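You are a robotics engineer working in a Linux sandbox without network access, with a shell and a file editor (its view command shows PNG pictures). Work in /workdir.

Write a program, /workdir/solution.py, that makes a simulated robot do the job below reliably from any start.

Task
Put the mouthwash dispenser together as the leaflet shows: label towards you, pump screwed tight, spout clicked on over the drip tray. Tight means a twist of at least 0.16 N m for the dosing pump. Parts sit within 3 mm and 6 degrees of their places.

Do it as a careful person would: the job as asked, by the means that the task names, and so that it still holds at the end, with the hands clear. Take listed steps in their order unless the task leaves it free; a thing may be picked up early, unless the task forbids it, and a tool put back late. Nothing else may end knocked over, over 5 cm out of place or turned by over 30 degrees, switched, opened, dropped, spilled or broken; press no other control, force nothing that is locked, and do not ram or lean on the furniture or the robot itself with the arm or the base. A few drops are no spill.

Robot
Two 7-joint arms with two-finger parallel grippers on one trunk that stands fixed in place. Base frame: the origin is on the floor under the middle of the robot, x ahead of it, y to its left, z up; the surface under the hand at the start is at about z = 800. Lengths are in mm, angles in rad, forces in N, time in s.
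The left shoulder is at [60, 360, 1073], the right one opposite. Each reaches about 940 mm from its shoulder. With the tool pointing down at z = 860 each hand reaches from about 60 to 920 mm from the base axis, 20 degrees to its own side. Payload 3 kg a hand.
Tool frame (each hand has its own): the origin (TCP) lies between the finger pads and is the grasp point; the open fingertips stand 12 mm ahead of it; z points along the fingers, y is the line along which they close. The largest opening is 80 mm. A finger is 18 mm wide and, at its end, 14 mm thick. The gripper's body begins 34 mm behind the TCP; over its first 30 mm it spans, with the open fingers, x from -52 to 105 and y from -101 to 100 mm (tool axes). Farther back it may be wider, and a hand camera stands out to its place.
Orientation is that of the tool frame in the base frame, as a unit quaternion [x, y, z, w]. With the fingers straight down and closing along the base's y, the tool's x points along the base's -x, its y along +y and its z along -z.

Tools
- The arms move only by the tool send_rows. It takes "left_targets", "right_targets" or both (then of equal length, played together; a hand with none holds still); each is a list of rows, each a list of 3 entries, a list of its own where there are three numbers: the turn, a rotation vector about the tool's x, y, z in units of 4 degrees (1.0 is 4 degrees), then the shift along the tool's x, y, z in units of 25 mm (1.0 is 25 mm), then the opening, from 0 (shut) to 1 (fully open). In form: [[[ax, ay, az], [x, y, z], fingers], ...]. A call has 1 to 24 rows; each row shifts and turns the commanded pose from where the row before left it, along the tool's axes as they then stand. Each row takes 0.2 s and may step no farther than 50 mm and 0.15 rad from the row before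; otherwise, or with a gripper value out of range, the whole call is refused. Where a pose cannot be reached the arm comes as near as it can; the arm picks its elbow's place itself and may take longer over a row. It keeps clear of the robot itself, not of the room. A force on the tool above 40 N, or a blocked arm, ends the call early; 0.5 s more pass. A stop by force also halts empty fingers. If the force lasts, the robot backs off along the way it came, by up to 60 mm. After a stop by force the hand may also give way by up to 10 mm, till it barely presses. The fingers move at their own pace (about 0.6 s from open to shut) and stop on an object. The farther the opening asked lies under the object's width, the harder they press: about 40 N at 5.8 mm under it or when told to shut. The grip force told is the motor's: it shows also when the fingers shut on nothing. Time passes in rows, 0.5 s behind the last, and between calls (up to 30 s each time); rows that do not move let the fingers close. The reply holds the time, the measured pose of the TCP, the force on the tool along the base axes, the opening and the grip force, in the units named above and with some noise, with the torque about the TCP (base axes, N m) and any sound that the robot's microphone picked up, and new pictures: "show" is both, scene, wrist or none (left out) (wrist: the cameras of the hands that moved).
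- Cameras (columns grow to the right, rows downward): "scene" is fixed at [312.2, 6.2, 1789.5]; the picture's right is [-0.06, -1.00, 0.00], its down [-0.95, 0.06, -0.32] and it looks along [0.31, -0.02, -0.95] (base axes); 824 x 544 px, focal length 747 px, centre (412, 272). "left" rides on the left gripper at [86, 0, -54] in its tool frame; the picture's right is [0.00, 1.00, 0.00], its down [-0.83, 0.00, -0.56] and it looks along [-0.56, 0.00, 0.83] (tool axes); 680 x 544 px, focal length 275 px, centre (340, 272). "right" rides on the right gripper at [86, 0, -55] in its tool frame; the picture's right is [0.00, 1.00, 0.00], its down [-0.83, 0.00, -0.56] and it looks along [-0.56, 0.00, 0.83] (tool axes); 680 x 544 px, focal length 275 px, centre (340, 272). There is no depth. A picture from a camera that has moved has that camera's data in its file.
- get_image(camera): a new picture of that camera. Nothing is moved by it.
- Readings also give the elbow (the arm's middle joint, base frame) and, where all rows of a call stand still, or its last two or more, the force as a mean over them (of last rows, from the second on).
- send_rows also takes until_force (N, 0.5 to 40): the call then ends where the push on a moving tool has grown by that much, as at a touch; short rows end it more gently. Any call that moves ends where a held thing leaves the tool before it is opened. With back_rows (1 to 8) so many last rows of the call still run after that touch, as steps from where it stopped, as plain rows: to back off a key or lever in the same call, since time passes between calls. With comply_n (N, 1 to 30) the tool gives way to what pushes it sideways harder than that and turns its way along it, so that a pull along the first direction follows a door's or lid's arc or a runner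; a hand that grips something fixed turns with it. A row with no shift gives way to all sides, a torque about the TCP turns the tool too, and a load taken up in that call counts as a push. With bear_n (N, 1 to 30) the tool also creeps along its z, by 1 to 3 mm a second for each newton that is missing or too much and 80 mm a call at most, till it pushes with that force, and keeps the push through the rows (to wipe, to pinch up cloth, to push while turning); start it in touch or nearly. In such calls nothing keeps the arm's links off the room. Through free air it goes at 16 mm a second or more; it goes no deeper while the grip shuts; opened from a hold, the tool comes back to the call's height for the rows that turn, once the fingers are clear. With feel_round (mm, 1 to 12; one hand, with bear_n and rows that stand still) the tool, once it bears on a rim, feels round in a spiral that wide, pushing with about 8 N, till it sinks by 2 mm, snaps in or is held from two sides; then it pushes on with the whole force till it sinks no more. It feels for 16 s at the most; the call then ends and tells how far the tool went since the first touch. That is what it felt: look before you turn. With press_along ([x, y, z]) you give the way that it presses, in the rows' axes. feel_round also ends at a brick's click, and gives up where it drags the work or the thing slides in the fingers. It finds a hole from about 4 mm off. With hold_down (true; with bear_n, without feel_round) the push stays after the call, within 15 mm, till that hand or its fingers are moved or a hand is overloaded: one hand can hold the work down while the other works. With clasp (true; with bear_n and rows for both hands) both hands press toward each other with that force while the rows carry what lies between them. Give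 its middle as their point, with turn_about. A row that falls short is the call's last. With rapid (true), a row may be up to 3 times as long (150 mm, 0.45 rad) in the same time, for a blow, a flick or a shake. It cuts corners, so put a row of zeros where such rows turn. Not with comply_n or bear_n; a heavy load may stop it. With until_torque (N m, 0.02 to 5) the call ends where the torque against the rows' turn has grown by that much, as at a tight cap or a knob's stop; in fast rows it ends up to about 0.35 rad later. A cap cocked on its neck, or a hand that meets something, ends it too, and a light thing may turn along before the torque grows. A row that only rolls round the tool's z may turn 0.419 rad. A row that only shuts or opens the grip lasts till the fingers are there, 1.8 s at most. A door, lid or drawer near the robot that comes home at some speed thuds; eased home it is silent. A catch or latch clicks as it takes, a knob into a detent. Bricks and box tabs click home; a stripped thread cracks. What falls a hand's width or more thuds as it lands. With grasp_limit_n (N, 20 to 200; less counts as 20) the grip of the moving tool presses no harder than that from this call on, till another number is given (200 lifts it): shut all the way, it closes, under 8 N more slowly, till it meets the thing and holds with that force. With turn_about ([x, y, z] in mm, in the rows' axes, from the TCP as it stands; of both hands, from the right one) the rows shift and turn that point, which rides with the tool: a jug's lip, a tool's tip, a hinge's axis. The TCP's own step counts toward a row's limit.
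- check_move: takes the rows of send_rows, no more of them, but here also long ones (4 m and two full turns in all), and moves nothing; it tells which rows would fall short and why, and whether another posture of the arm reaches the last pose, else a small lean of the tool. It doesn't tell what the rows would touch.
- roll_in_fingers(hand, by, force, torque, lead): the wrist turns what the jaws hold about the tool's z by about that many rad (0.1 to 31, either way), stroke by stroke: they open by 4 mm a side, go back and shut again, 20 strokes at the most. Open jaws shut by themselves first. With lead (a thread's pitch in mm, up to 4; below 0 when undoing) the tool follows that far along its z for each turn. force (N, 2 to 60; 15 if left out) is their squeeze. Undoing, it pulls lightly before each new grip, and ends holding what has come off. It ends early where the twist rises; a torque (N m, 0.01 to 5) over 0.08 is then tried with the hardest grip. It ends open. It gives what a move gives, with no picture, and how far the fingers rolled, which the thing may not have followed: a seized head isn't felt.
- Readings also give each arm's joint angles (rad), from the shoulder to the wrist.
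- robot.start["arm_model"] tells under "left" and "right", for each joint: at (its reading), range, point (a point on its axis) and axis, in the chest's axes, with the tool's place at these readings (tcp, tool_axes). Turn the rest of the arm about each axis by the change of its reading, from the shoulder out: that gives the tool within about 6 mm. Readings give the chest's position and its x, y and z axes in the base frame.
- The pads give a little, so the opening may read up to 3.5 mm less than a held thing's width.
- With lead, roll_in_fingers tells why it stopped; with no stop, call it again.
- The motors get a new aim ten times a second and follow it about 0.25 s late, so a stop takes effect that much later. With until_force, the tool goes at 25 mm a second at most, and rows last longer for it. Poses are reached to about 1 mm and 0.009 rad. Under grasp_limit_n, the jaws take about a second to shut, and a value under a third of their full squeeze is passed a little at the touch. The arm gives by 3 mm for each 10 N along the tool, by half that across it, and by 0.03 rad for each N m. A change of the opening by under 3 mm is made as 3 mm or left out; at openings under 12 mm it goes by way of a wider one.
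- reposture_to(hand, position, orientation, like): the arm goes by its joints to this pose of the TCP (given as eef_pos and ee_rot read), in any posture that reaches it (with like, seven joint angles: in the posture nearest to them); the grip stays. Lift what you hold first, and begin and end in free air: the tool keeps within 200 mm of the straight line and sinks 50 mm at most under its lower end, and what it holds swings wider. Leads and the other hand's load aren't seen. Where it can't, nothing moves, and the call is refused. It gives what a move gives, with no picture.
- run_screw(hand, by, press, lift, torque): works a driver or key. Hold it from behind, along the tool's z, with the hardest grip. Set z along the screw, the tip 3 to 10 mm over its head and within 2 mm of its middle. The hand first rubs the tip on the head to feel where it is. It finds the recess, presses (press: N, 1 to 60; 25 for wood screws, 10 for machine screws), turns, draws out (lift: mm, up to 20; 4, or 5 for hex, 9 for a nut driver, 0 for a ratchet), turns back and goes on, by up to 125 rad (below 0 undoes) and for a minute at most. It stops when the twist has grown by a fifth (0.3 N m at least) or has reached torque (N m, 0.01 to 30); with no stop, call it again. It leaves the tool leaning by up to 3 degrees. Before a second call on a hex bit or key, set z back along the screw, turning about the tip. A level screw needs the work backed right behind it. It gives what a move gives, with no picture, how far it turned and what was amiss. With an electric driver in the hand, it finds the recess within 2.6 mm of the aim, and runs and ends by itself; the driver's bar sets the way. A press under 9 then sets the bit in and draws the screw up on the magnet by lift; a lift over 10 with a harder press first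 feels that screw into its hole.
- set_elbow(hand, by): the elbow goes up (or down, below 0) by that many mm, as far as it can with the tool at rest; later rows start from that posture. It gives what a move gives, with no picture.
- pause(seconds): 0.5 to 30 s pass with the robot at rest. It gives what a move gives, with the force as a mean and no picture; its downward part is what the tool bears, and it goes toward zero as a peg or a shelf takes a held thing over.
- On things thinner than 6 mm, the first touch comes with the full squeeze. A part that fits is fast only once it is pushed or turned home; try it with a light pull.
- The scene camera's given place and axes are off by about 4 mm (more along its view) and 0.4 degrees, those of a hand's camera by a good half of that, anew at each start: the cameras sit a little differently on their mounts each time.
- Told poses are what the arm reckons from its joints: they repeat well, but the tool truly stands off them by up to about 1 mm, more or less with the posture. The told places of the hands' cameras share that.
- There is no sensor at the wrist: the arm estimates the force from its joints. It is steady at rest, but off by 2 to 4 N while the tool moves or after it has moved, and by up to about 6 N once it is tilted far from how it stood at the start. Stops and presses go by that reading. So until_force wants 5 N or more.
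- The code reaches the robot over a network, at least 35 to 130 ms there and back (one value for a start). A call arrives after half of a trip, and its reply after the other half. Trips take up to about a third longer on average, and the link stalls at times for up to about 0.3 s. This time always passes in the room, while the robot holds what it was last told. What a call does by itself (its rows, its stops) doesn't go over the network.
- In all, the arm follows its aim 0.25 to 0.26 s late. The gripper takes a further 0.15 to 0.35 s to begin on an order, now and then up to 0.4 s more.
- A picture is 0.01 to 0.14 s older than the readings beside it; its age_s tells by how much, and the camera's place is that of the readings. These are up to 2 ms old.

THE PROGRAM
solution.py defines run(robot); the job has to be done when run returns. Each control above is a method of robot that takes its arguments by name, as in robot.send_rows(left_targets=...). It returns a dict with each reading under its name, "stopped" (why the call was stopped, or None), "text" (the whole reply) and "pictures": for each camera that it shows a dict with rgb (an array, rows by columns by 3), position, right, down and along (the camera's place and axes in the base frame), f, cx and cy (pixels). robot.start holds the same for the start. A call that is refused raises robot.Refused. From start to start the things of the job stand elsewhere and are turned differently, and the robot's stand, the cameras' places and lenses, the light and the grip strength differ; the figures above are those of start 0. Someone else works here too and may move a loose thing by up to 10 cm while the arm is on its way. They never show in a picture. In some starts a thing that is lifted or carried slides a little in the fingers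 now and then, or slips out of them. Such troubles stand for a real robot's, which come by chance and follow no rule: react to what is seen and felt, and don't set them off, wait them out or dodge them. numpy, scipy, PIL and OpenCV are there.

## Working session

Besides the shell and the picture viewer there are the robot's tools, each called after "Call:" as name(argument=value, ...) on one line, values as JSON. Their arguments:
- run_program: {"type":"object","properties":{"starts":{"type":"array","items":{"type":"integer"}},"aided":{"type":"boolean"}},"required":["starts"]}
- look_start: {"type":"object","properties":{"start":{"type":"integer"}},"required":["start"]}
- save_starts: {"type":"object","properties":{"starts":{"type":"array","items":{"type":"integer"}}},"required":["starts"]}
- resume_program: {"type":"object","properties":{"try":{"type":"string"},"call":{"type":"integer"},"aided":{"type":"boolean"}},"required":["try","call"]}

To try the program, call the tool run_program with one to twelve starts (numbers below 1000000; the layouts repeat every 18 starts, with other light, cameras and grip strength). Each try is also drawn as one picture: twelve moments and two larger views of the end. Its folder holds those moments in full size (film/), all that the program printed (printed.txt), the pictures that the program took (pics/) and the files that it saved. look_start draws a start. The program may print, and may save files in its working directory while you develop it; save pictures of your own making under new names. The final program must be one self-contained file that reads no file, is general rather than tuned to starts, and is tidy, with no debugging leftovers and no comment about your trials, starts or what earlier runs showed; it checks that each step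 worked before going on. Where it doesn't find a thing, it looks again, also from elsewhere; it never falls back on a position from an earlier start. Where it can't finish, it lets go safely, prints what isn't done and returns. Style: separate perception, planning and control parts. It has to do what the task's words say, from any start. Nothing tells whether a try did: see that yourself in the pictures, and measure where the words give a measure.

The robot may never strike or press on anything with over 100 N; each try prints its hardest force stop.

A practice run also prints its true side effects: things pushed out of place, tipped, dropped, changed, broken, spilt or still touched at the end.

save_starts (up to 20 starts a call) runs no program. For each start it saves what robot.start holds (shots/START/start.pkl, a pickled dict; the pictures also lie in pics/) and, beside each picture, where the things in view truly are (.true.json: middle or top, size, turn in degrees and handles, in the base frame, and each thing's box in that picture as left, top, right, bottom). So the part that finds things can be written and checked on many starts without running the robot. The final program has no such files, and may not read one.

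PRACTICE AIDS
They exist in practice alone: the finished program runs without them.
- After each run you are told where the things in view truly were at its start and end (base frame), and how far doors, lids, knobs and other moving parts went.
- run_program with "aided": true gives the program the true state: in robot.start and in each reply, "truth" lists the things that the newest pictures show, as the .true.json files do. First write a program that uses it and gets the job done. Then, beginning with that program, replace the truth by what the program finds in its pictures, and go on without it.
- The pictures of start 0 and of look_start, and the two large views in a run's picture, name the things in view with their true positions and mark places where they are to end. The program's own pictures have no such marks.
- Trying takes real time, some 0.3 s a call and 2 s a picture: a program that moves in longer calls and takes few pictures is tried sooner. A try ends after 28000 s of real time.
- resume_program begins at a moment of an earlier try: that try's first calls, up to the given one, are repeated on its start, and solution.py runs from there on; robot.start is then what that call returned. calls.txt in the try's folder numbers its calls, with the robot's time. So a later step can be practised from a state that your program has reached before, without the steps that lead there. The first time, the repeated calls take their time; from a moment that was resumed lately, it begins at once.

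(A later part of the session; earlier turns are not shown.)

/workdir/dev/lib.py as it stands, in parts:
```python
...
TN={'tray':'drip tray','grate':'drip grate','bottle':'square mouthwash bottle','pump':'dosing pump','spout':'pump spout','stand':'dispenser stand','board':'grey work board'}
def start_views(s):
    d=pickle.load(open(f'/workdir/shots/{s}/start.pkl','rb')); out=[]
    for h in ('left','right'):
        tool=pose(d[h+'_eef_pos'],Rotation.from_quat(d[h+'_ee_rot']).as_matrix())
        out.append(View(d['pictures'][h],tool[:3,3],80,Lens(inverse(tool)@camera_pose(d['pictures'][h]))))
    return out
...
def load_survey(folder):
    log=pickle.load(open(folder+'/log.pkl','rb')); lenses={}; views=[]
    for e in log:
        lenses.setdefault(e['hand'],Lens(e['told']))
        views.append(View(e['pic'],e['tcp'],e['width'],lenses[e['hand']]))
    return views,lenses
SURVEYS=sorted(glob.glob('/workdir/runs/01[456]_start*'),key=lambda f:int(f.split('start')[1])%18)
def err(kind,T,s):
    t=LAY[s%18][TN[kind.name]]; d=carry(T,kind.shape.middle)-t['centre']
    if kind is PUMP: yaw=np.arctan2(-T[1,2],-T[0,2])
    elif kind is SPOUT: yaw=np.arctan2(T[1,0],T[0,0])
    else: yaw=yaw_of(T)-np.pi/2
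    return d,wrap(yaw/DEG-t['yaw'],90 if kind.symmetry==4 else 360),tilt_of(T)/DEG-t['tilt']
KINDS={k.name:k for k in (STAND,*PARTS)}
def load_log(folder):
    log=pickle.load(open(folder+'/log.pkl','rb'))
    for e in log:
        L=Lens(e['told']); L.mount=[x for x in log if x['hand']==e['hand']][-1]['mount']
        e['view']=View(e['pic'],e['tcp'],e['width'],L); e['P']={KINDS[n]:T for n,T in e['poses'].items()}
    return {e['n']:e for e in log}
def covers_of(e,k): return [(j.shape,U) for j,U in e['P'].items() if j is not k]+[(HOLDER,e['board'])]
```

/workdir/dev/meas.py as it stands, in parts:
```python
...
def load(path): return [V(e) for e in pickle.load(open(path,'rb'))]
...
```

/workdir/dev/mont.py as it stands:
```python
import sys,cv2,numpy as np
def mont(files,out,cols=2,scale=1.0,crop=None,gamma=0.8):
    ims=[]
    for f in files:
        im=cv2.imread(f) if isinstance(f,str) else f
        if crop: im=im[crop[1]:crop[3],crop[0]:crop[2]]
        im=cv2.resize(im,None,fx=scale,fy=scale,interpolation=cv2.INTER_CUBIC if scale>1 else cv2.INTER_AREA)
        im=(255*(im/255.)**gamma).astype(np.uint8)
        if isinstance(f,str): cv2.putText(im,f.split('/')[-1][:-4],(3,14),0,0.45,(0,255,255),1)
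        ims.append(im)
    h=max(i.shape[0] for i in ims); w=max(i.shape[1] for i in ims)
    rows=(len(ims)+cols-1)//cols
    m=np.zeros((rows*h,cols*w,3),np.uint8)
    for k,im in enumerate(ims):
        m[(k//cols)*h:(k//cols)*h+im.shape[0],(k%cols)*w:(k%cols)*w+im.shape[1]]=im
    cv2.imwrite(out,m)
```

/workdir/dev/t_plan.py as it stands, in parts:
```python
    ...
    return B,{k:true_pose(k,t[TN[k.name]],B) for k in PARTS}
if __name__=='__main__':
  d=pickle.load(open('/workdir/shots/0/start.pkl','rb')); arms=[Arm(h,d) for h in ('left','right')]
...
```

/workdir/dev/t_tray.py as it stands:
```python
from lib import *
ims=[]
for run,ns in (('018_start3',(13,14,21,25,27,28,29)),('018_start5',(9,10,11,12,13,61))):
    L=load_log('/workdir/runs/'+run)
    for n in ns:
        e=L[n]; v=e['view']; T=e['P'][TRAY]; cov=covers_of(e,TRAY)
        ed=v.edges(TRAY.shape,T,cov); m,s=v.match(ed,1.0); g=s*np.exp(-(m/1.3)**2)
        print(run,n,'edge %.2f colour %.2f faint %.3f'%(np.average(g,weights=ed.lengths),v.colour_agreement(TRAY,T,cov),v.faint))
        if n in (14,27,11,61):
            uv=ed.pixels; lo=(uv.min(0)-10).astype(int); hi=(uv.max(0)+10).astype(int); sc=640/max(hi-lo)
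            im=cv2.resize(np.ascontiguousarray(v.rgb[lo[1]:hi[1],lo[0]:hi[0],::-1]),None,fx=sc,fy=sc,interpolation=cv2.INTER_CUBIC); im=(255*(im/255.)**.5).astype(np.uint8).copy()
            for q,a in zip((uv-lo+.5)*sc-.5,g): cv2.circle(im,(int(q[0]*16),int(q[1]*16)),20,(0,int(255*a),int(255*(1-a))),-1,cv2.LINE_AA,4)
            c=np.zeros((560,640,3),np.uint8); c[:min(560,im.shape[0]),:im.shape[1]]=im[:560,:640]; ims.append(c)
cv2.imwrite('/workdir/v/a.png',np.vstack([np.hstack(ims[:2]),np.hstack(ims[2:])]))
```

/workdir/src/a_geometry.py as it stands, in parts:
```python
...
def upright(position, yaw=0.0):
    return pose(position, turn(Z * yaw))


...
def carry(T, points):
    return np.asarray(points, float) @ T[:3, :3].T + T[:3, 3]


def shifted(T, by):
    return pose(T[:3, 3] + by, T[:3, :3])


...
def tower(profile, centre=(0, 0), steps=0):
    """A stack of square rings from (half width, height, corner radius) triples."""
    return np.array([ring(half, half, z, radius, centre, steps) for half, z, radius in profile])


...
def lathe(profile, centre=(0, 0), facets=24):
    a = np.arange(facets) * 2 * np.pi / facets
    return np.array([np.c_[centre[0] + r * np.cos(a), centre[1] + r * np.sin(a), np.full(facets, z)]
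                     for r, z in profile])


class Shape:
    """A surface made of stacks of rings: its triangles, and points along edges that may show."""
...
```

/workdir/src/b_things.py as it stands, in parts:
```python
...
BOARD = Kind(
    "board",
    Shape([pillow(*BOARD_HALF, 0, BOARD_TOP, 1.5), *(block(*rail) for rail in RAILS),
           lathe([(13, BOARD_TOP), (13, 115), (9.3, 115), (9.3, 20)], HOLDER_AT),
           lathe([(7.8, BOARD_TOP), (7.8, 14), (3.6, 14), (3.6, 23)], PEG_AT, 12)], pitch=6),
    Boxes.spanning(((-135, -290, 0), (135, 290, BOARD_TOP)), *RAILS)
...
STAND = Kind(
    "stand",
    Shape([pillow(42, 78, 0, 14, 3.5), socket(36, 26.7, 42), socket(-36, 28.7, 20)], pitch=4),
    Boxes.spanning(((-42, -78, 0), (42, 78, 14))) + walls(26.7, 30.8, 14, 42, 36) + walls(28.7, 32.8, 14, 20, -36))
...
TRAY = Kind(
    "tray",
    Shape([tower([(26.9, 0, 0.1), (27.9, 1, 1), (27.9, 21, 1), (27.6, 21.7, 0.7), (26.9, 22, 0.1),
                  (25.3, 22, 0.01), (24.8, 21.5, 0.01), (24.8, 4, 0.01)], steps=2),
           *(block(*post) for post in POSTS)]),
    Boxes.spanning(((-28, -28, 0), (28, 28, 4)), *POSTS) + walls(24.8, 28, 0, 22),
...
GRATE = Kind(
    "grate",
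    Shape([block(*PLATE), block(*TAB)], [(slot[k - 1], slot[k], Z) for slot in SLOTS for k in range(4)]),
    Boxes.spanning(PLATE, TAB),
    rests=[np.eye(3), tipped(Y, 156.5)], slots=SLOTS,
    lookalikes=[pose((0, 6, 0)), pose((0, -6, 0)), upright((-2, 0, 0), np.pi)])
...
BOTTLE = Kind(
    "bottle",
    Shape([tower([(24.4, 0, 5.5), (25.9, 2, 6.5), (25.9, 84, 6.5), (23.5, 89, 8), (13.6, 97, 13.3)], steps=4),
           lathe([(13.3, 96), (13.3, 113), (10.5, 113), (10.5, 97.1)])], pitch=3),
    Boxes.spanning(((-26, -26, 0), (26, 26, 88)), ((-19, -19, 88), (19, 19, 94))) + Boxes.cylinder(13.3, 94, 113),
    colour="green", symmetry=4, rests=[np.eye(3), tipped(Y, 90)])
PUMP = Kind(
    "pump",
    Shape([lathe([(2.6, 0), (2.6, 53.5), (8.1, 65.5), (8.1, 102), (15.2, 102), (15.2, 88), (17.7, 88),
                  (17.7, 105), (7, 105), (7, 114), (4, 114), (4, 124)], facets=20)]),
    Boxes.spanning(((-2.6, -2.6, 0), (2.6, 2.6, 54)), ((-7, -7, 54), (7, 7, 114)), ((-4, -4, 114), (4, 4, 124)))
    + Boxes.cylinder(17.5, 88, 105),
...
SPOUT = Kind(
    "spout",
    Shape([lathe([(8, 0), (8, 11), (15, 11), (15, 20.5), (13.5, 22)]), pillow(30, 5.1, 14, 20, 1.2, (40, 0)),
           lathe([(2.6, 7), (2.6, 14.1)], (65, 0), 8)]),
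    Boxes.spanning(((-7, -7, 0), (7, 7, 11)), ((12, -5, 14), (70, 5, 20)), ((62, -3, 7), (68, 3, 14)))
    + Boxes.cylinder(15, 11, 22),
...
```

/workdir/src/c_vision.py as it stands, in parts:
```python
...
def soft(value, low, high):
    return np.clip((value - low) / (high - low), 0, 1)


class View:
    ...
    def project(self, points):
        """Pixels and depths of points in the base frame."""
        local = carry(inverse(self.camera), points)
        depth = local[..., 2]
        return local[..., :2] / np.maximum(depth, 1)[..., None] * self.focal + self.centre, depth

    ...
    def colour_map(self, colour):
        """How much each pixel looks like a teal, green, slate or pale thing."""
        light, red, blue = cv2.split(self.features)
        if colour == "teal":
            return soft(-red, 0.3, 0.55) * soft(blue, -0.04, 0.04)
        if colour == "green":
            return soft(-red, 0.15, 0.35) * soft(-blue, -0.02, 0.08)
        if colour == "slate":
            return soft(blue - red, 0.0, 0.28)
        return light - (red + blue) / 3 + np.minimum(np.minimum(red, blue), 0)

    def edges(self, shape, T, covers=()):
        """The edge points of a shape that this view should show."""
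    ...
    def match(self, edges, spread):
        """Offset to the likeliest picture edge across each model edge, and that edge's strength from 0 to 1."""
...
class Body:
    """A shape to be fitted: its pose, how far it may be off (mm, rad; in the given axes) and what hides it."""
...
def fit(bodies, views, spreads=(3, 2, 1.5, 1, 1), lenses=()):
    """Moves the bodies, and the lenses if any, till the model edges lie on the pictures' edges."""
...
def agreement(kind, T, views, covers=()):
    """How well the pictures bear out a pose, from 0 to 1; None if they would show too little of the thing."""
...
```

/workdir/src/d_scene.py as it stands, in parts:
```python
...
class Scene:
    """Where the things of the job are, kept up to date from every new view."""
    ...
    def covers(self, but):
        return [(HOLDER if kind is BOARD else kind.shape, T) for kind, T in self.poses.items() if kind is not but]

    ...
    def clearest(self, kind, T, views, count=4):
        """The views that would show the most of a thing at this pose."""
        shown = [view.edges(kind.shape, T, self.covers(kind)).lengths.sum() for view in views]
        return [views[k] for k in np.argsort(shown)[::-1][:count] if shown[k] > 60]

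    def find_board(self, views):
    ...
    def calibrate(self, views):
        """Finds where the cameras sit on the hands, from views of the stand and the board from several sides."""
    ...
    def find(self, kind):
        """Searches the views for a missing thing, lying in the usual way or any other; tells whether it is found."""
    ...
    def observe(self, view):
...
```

View /workdir/v/a.png

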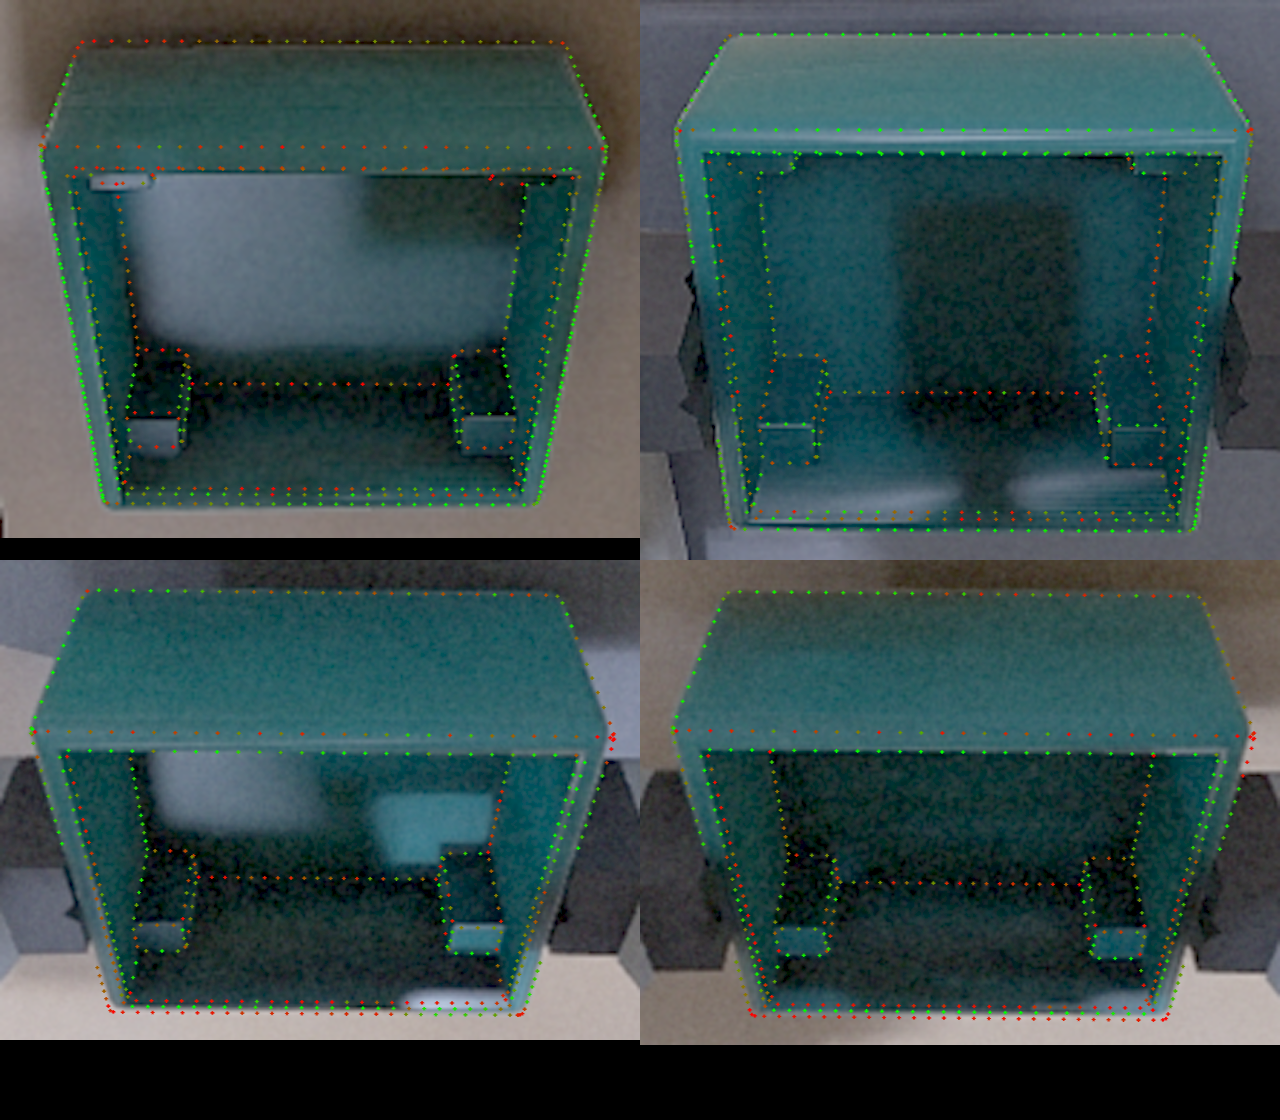

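```bash
cd /workdir && export OMP_NUM_THREADS=1 && cat dev/t_find.py dev/t_cal.py && cat > dev/t_find.py <<'E'
from lib import *
import multiprocessing as mp
def one(folder):
    s=int(folder.split('start')[1]); views,lenses=load_survey(folder); sc=Scene(); t=time.time()
    assert sc.find_board(start_views(s%18))
    for v in views: sc.observe(v)
    sc.find(STAND); sc.calibrate(views); out=['%2d'%s]; t1=time.time()
    for k in (BOTTLE,TRAY,SPOUT,GRATE,PUMP):
        if sc.find(k):
            d,y,tl=err(k,sc.poses[k],s); a=agreement(k,sc.poses[k],sc.views[k],sc.covers(k))
            out.append('%s %.2f %.1f %3.0f%s'%(k.name,a,np.linalg.norm(d),y,'!' if np.linalg.norm(d)>2.5 or abs(y)>5 else ''))
        else: out.append(k.name+' MISSING')
    print(' | '.join(out),'%.0f+%.0fs'%(t1-t,time.time()-t1),flush=True)
    return folder,({k.name:T for k,T in sc.poses.items()},{h:l.mount for h,l in lenses.items()})
if __name__=='__main__':
    fs=[f for f in SURVEYS if len(sys.argv)<2 or f.split('start')[1] in sys.argv[1:]]
    with mp.Pool(2) as p: r=dict(p.map(one,fs,1))
    if len(sys.argv)<2: pickle.dump(r,open('/workdir/dev/found.pkl','wb'))
E
time python dev/t_find.py
```

```text
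exec(open('/workdir/dev/lib.py').read())
sel=[int(a) for a in sys.argv[1:]] or range(18)
for i in sel:
    f=SURVEYS[i]; s=int(f.split('start')[1]); views,lenses=load_survey(f); sc=Scene(); t0=time.time()
    sc.find_board(views[:2]); S=sc.board@STAND_ON_BOARD; sv=views[2:]
    g=search(STAND.shape,[S@upright((0,0,0),a*DEG) for a in (-6,0,6)],grid(16,4),sv,grain=2,count=1)
    sc.poses[STAND]=g[0]; sc.calibrate(sv)
    tr=np.array(LAY[s%18]['dispenser stand']['centre'])
    print(s,'stand',sc.poses[STAND][:3,3]-tr+(0,0,21),'board',sc.board[:3,3]-tr-(40,0,-30),'agr %.2f'%agreement(STAND,sc.poses[STAND],sv),'lens',[(l.mount-l.told)[:3,3] for l in lenses.values()],'%.1fs'%(time.time()-t0))
    for kind in (BOTTLE,TRAY,SPOUT,GRATE,PUMP):
        t0=time.time(); ok=sc.find(kind,sv)
        print('    ',kind.name,sc.last,'%s %.1f %.1f'%err(kind,sc.poses[kind],s) if ok else 'NOT FOUND','%.1fs'%(time.time()-t0))
exec(open('/workdir/dev/lib.py').read())
def finger_mid(v):
    g=v.features[352:385,:,0].mean(0); d=np.diff(cv2.GaussianBlur(g[None],(0,0),1)[0])
    return None
fs=['/workdir/runs/017_start3']+SURVEYS
for f in fs[int(sys.argv[1])::2]:
    s=int(f.split('start')[1]); views,lenses=load_survey(f); sc=Scene(); t0=time.time()
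    sv=views[:8] if '017' in f else views[2:]
    sc.find_board(start_views(3) if '017' in f else views[:2]); sc.missing[STAND]=list(sv); ok=sc.find(STAND)
    tr=np.array(LAY[s%18]['dispenser stand']['centre']); e0=sc.poses[STAND][:3,3]-tr+(0,0,21)
    sc.calibrate(sv)
    print(s,ok,e0,'stand',sc.poses[STAND][:3,3]-tr+(0,0,21),'board',sc.board[:3,3]-tr-(40,0,-30),'agr',np.array([10*(agreement(STAND,sc.poses[STAND],[v]) or 0) for v in sv]),'lens',*[(l.mount-l.told)[:3,3] for l in lenses.values()],'%.1fs'%(time.time()-t0))
37 | bottle 0.68 1.3  -1 | tray 0.76 1.2   0 | spout 0.77 0.7  -0 | grate 0.83 0.6   1 | pump 0.70 0.8  90! 15+17s
36 | bottle 0.74 2.3   0 | tray 0.80 1.0  -1 | spout 0.77 2.0  -0 | grate 0.85 0.7   1 | pump 0.74 1.5   1 15+17s
38 | bottle 0.73 0.8  -2 | tray 0.81 0.8  -1 | spout 0.77 1.5   0 | grate 0.85 1.3  -1 | pump 0.75 1.1   0 15+17s
39 | bottle 0.74 0.5  -2 | tray 0.68 0.9  -0 | spout 0.74 0.9  -0 | grate 0.84 0.5   0 | pump 0.72 0.3   0 16+17s
40 | bottle 0.72 2.1   2 | tray 0.70 2.3   0 | spout 0.78 1.5   0 | grate 0.79 0.5   0 | pump 0.70 1.1  -0 16+17s
41 | bottle 0.74 2.0   0 | tray 0.63 1.3   0 | spout 0.73 1.3   0 | grate 0.83 1.2  -0 | pump 0.74 0.6   0 16+18s
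42 | bottle 0.79 1.5   0 | tray 0.75 0.4  -0 | spout 0.75 0.7   0 | grate 0.85 0.5   0 | pump 0.76 0.3  -1 15+17s
43 | bottle 0.73 0.6   0 | tray 0.66 0.2   0 | spout 0.73 1.2   0 | grate 0.60 2.6  -1! | pump 0.69 1.8  -0 16+17s
44 | bottle 0.64 1.1  -1 | tray 0.69 1.8   1 | spout 0.67 2.3   1 | grate 0.83 2.1   1 | pump 0.60 0.9  -0 16+17s
45 | bottle 0.72 0.7  -3 | tray 0.75 1.6   0 | spout 0.76 2.0  -0 | grate 0.82 1.5  -0 | pump 0.64 1.3  -0 15+17s
46 | bottle 0.77 1.5   1 | tray 0.82 0.5   0 | spout 0.77 0.5  -0 | grate 0.89 0.5  -0 | pump 0.71 0.5  -1 16+17s
47 | bottle 0.72 0.3   1 | tray 0.76 0.6  -1 | spout 0.75 0.3   0 | grate 0.71 1.1  -0 | pump 0.73 1.9   1 16+17s
12 | bottle 0.68 1.6   1 | tray 0.70 1.0  -0 | spout 0.72 1.0   1 | grate 0.64 1.5  -1 | pump 0.58 2.1  -0 16+19s
49 | bottle 0.68 1.1  -1 | tray 0.68 0.7   0 | spout 0.75 0.8  -0 | grate 0.80 1.0  -0 | pump 0.69 0.5  -0 16+19s
50 | bottle 0.70 1.2   0 | tray 0.80 0.7  -1 | spout 0.73 0.7  -0 | grate 0.83 2.0   0 | pump 0.62 1.0   1 10+16s
51 | bottle 0.73 1.0  -0 | tray 0.73 0.9   1 | spout 0.81 0.4  -0 | grate 0.83 1.1  -0 | pump 0.65 3.5 -94! 15+16s
16 | bottle 0.75 1.5   0 | tray 0.60 1.0  -0 | spout 0.76 0.4   0 | grate 0.85 0.6   0 | pump 0.71 0.6   2 15+17s
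53 | bottle 0.66 0.8  -0 | tray 0.63 0.8   0 | spout 0.76 0.8   0 | grate 0.85 0.7   0 | pump 0.70 0.3  -0 15+17s
real	4m58.401s
user	9m38.996s
sys	0m1.584s
```

```bash
cd /workdir && export OMP_NUM_THREADS=1 && cat > dev/t_col.py <<'E'
from lib import *
F=pickle.load(open('/workdir/dev/found.pkl','rb'))
def sil(v,k,T):
    tri,d=v.project(carry(T,k.shape.triangles)); m=np.zeros(v.rgb.shape[:2],np.uint8)
    for c in np.round(tri[d.min(1)>10]*8).astype(np.int32): cv2.fillConvexPoly(m,c,1,shift=3)
    return m
data={k:[] for k in ('tray','spout','bottle','bg')}
def add(v,P):
    ms={k:sil(v,k,T) for k,T in P.items() if k is not BOARD}
    hand=np.zeros(v.rgb.shape[:2],np.uint8)
    for sh,T in v.covers:
        c,d=v.project(carry(T,sh.corners))
        if d.max()>5: cv2.fillConvexPoly(hand,cv2.convexHull(np.clip(c,-9999,9999).astype(np.int32)),1)
    rgb=cv2.GaussianBlur(v.rgb.astype(np.float32),(0,0),0.7)
    col=sum(ms[k] for k in (TRAY,SPOUT,BOTTLE) if k in ms); far=cv2.dilate(col,np.ones((9,9)))==0
    for k in (TRAY,SPOUT,BOTTLE):
        if k not in ms: continue
        m=(cv2.erode(ms[k],np.ones((3,3)))>0)&(sum(ms.values())==1)&(hand==0)
        if m.sum()>200:
            data[k.name].append(rgb[m][np.random.randint(0,m.sum(),200)])
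            b=(cv2.dilate(ms[k],np.ones((31,31)))>0)&far
            data['bg'].append(rgb[b][np.random.randint(0,b.sum(),100)])
for f,(P,M) in F.items():
    views,lenses=load_survey(f)
    for h in M: lenses[h].mount=M[h]
    for v in views[2:]: add(v,{KINDS[n]:T for n,T in P.items() if n!='board'})
for run,ns in (('018_start3',(13,14,16,17,21,25,27,28,29)),('018_start5',(9,10,11,12,13,61))):
    L=load_log('/workdir/runs/'+run)
    for n in ns:
        for _ in range(3): add(L[n]['view'],L[n]['P'])
pickle.dump(data,open('/workdir/dev/col.pkl','wb'))
ims=[]
for k,d in data.items():
    p=np.log(np.concatenate(d)+10); r,b,l=p[:,0]-p[:,1],p[:,2]-p[:,1],p.mean(1)
    row=[]
    for a,c,ra,rc in ((r,b,(-1.4,.6),(-1,1)),(r,l,(-1.4,.6),(2.2,5.6))):
        H=np.histogram2d(c,a,200,(rc,ra))[0][::-1]; im=cv2.resize(cv2.applyColorMap((255*np.log1p(H)/np.log1p(H.max())).astype(np.uint8),cv2.COLORMAP_INFERNO),(400,400),interpolation=0)
        for t in np.arange(-1.2,.6,.2): x=int((t+1.4)*200); cv2.line(im,(x,0),(x,400),(255,255,255) if abs(t)<.01 else (70,70,70),1)
        if c is b: cv2.line(im,(0,200),(400,200),(255,255,255),1)
        cv2.putText(im,k,(3,14),0,.5,(0,255,255),1); row.append(im)
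    ims.append(np.vstack(row))
cv2.imwrite('/workdir/v/a.png',np.hstack(ims))
E
python dev/t_col.py
```

```text
(no output)
```

View /workdir/v/a.png

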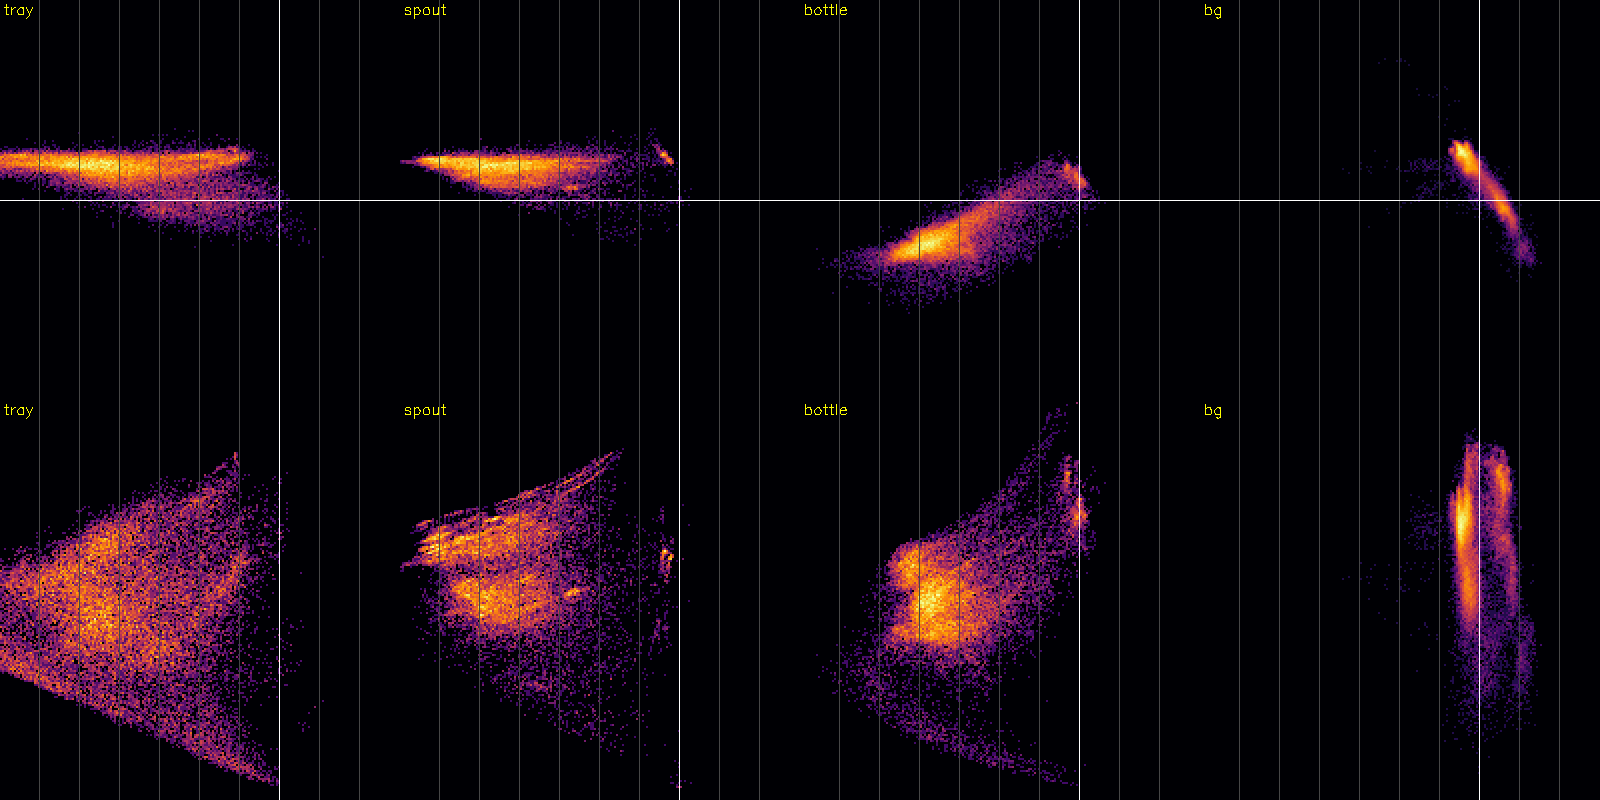

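```bash
cd /workdir && export OMP_NUM_THREADS=1 && python - <<'E'
p='src/c_vision.py'; s=open(p).read()
s=s.replace("""        if colour == "teal":
            return soft(-red, 0.3, 0.55) * soft(blue, -0.04, 0.04)
        if colour == "green":
            return soft(-red, 0.15, 0.35) * soft(-blue, -0.02, 0.08)
""","""        if colour == "teal":
            return soft(-red - 0.7 * blue, 0.0, 0.12) * soft(blue - red / 4, -0.02, 0.06)
        if colour == "green":
            return soft(-red - 0.7 * blue, 0.0, 0.12) * soft(red / 4 - blue, -0.2, -0.1)
""")
open(p,'w').write(s)
E
cat >> dev/lib.py <<'E'
def zoom(v,k,T,cov,size=640,H=560):
    ed=v.edges(k.shape,T,cov); m,s=v.match(ed,1.0); g=s*np.exp(-(m/1.3)**2)
    uv=ed.pixels; lo=np.maximum(uv.min(0)-10,0).astype(int); hi=np.minimum(uv.max(0)+10,v.size).astype(int); sc=min(size/(hi-lo)[0],H/(hi-lo)[1])
    im=cv2.resize(np.ascontiguousarray(v.rgb[lo[1]:hi[1],lo[0]:hi[0],::-1]),None,fx=sc,fy=sc,interpolation=cv2.INTER_CUBIC); im=(255*(im/255.)**.6).astype(np.uint8).copy()
    for q,a in zip((uv-lo+.5)*sc-.5,g): cv2.circle(im,(int(q[0]*16),int(q[1]*16)),20,(0,int(255*a),255),-1,cv2.LINE_AA,4)
    c=np.zeros((H,size,3),np.uint8); c[:min(H,im.shape[0]),:min(size,im.shape[1])]=im[:H,:size]; return c
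def sheet(ims,cols):
    ims=list(ims)
    while len(ims)%cols: ims.append(np.zeros_like(ims[0]))
    cv2.imwrite('/workdir/v/a.png',np.vstack([np.hstack(ims[i:i+cols]) for i in range(0,len(ims),cols)]))
def truth_pose(e,k):
    t=e['truth'][TN[k.name]]; T=e['P'][k]; return shifted(T,np.array(t['centre'])-carry(T,k.shape.middle))
E
python dev/t_tray.py; cat > dev/t_b.py <<'E'
from lib import *
L=load_log('/workdir/runs/018_start3'); ims=[]
for n in (38,39,41,42,46,48):
    e=L[n]; print(n,e['truth'][TN['bottle']]); T=truth_pose(e,BOTTLE)
    if n>=42: T=upright((700,126.6,823))
    ims.append(zoom(e['view'],BOTTLE,T,covers_of(e,BOTTLE),540,520))
sheet(ims,3)
E
python dev/t_b.py
```

```text
018_start3 13 edge 0.69 colour 0.76 faint 0.022
018_start3 14 edge 0.55 colour 0.74 faint 0.023
018_start3 21 edge 0.70 colour 0.77 faint 0.022
018_start3 25 edge 0.71 colour 0.95 faint 0.022
018_start3 27 edge 0.67 colour 0.94 faint 0.022
018_start3 28 edge 0.63 colour 0.92 faint 0.025
018_start3 29 edge 0.74 colour 0.97 faint 0.024
018_start5 9 edge 0.65 colour 0.93 faint 0.025
018_start5 10 edge 0.66 colour 0.87 faint 0.028
018_start5 11 edge 0.54 colour 0.85 faint 0.029
018_start5 12 edge 0.55 colour 0.79 faint 0.028
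018_start5 13 edge 0.63 colour 0.90 faint 0.026
018_start5 61 edge 0.52 colour 0.79 faint 0.030
38 {'name': 'square mouthwash bottle', 'centre': [795.0, 184.0, 865.0], 'size': [52.0, 52.0, 113.0], 'yaw': 49.0, 'tilt': 0, 'foot_top_z': [809.0, 922.0]}
39 {'name': 'square mouthwash bottle', 'centre': [795.0, 184.0, 883.0], 'size': [52.0, 52.0, 113.0], 'yaw': 49.0, 'tilt': 0, 'foot_top_z': [827.0, 940.0]}
41 {'name': 'square mouthwash bottle', 'centre': [702.0, 127.0, 919.0], 'size': [52.0, 52.0, 113.0], 'yaw': -90.0, 'tilt': 1, 'foot_top_z': [862.0, 977.0]}
42 {'name': 'square mouthwash bottle', 'centre': [700.0, 127.0, 879.0], 'size': [52.0, 52.0, 113.0], 'yaw': -90.0, 'tilt': 0, 'foot_top_z': [823.0, 936.0]}
46 {'name': 'square mouthwash bottle', 'centre': [700.0, 127.0, 879.0], 'size': [52.0, 52.0, 113.0], 'yaw': -90.0, 'tilt': 0, 'foot_top_z': [823.0, 936.0]}
48 {'name': 'square mouthwash bottle', 'centre': [700.0, 127.0, 879.0], 'size': [52.0, 52.0, 113.0], 'yaw': -90.0, 'tilt': 0, 'foot_top_z': [823.0, 936.0]}
```

View /workdir/v/a.png

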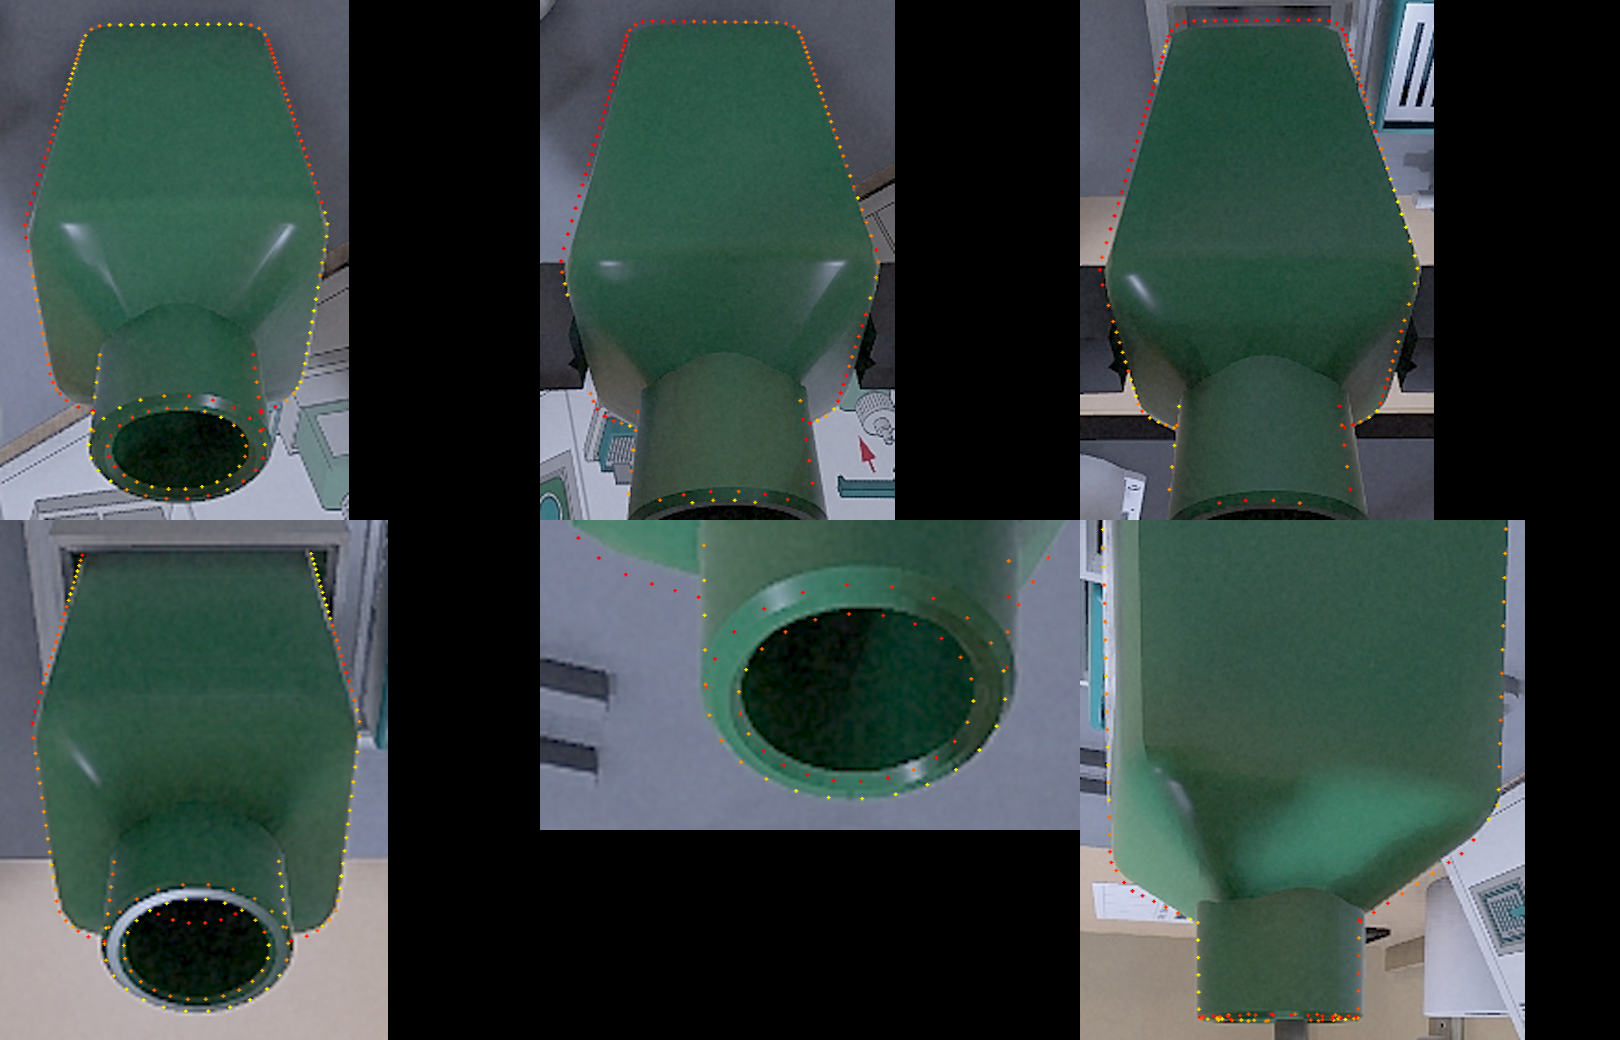

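```bash
cd /workdir && export OMP_NUM_THREADS=1 && cat > dev/t_bm.py <<'E'
from lib import *
import multiprocessing as mp
F=pickle.load(open('/workdir/dev/found.pkl','rb')); G=[]
for f,(P,M) in list(F.items())[::2]:
    views,lenses=load_survey(f)
    for h in M: lenses[h].mount=M[h]
    sc=Scene(); sc.poses={(BOARD if n=='board' else KINDS[n]):T for n,T in P.items()}
    G.append((sc.poses[BOTTLE],sc.clearest(BOTTLE,sc.poses[BOTTLE],views[2:],3),sc.covers(BOTTLE),0.6))
L=load_log('/workdir/runs/018_start3')
for n in (37,38,39,40,41,42,43,46,47,48,49,50):
    e=L[n]; T=truth_pose(e,BOTTLE)
    if n>=42: T=upright((700,126.6,823))
    G.append((T,[e['view']],covers_of(e,BOTTLE),0.25))
p0=dict(h=25.9,r=7.5,b=1.5,z1=83,h2=24.5,z2=86.5,r2=8,h3=13.6,z3=96,r3=11,n=13.6,c=1.2,i=10.4,top=113)
def shape(p):
    return Shape([tower([(p['h']-p['b'],0,p['r']-p['b']),(p['h'],p['b'],p['r']),(p['h'],p['z1'],p['r']),(p['h2'],p['z2'],p['r2']),(p['h3'],p['z3'],min(p['r3'],p['h3']-.1))],steps=4),
       lathe([(p['n'],92),(p['n'],p['top']-p['c']),(p['n']-p['c'],p['top']),(p['i'],p['top']),(p['i'],97.1)])],pitch=3)
def score(p):
    sh=shape(p) if p else BOTTLE.shape; out=[]
    for T,vs,cov,lee in G:
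        b=Body(sh,T,(lee,lee,lee,.006,.006,.02),cov); fit([b],vs,(2,1.5,1)); a=[];w=[]
        for v in vs:
            ed=v.edges(sh,b.pose,cov); m,s=v.match(ed,1.0); a.append(s*np.exp(-(m/1.0)**2)); w.append(ed.lengths)
        out.append(np.average(np.concatenate(a),weights=np.concatenate(w)))
    return np.mean(out)
if __name__=='__main__':
    print('old',score(None)); p=dict(p0); best=score(p); print(best)
    with mp.Pool(2) as pool:
        for st in (1,1,.5,.5,.25):
            for k in p:
                d=st*(0.3 if k in('h','n','i','top','c') else 1.5)
                c=[{**p,k:p[k]+d},{**p,k:p[k]-d}]; r=pool.map(score,c)
                if max(r)>best: best=max(r); p=c[int(np.argmax(r))]
            print(st,'%.3f'%best,{k:round(v,2) for k,v in p.items()},flush=True)
E
time python dev/t_bm.py
```

```text
old 0.4805953236875781
0.5081705645491399
1 0.596 {'h': 25.6, 'r': 7.5, 'b': 3.0, 'z1': 83, 'h2': 24.5, 'z2': 86.5, 'r2': 8, 'h3': 13.6, 'z3': 97.5, 'r3': 12.5, 'n': 13.9, 'c': 0.9, 'i': 10.1, 'top': 113.3}
1 0.601 {'h': 25.6, 'r': 7.5, 'b': 3.0, 'z1': 83, 'h2': 24.5, 'z2': 86.5, 'r2': 9.5, 'h3': 12.1, 'z3': 97.5, 'r3': 11.0, 'n': 13.9, 'c': 0.9, 'i': 10.1, 'top': 113.3}
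0.5 0.611 {'h': 25.6, 'r': 7.5, 'b': 3.0, 'z1': 83.75, 'h2': 24.5, 'z2': 87.25, 'r2': 10.25, 'h3': 12.1, 'z3': 97.5, 'r3': 11.0, 'n': 13.9, 'c': 0.9, 'i': 10.1, 'top': 113.45}
0.5 0.612 {'h': 25.6, 'r': 7.5, 'b': 3.0, 'z1': 83.75, 'h2': 24.5, 'z2': 87.25, 'r2': 10.25, 'h3': 12.1, 'z3': 97.5, 'r3': 10.25, 'n': 13.75, 'c': 0.9, 'i': 10.1, 'top': 113.45}
0.25 0.617 {'h': 25.6, 'r': 7.5, 'b': 3.0, 'z1': 83.75, 'h2': 24.5, 'z2': 87.25, 'r2': 10.62, 'h3': 12.1, 'z3': 97.5, 'r3': 10.25, 'n': 13.82, 'c': 0.97, 'i': 10.03, 'top': 113.53}
real	0m40.239s
user	1m13.445s
sys	0m0.604s
```

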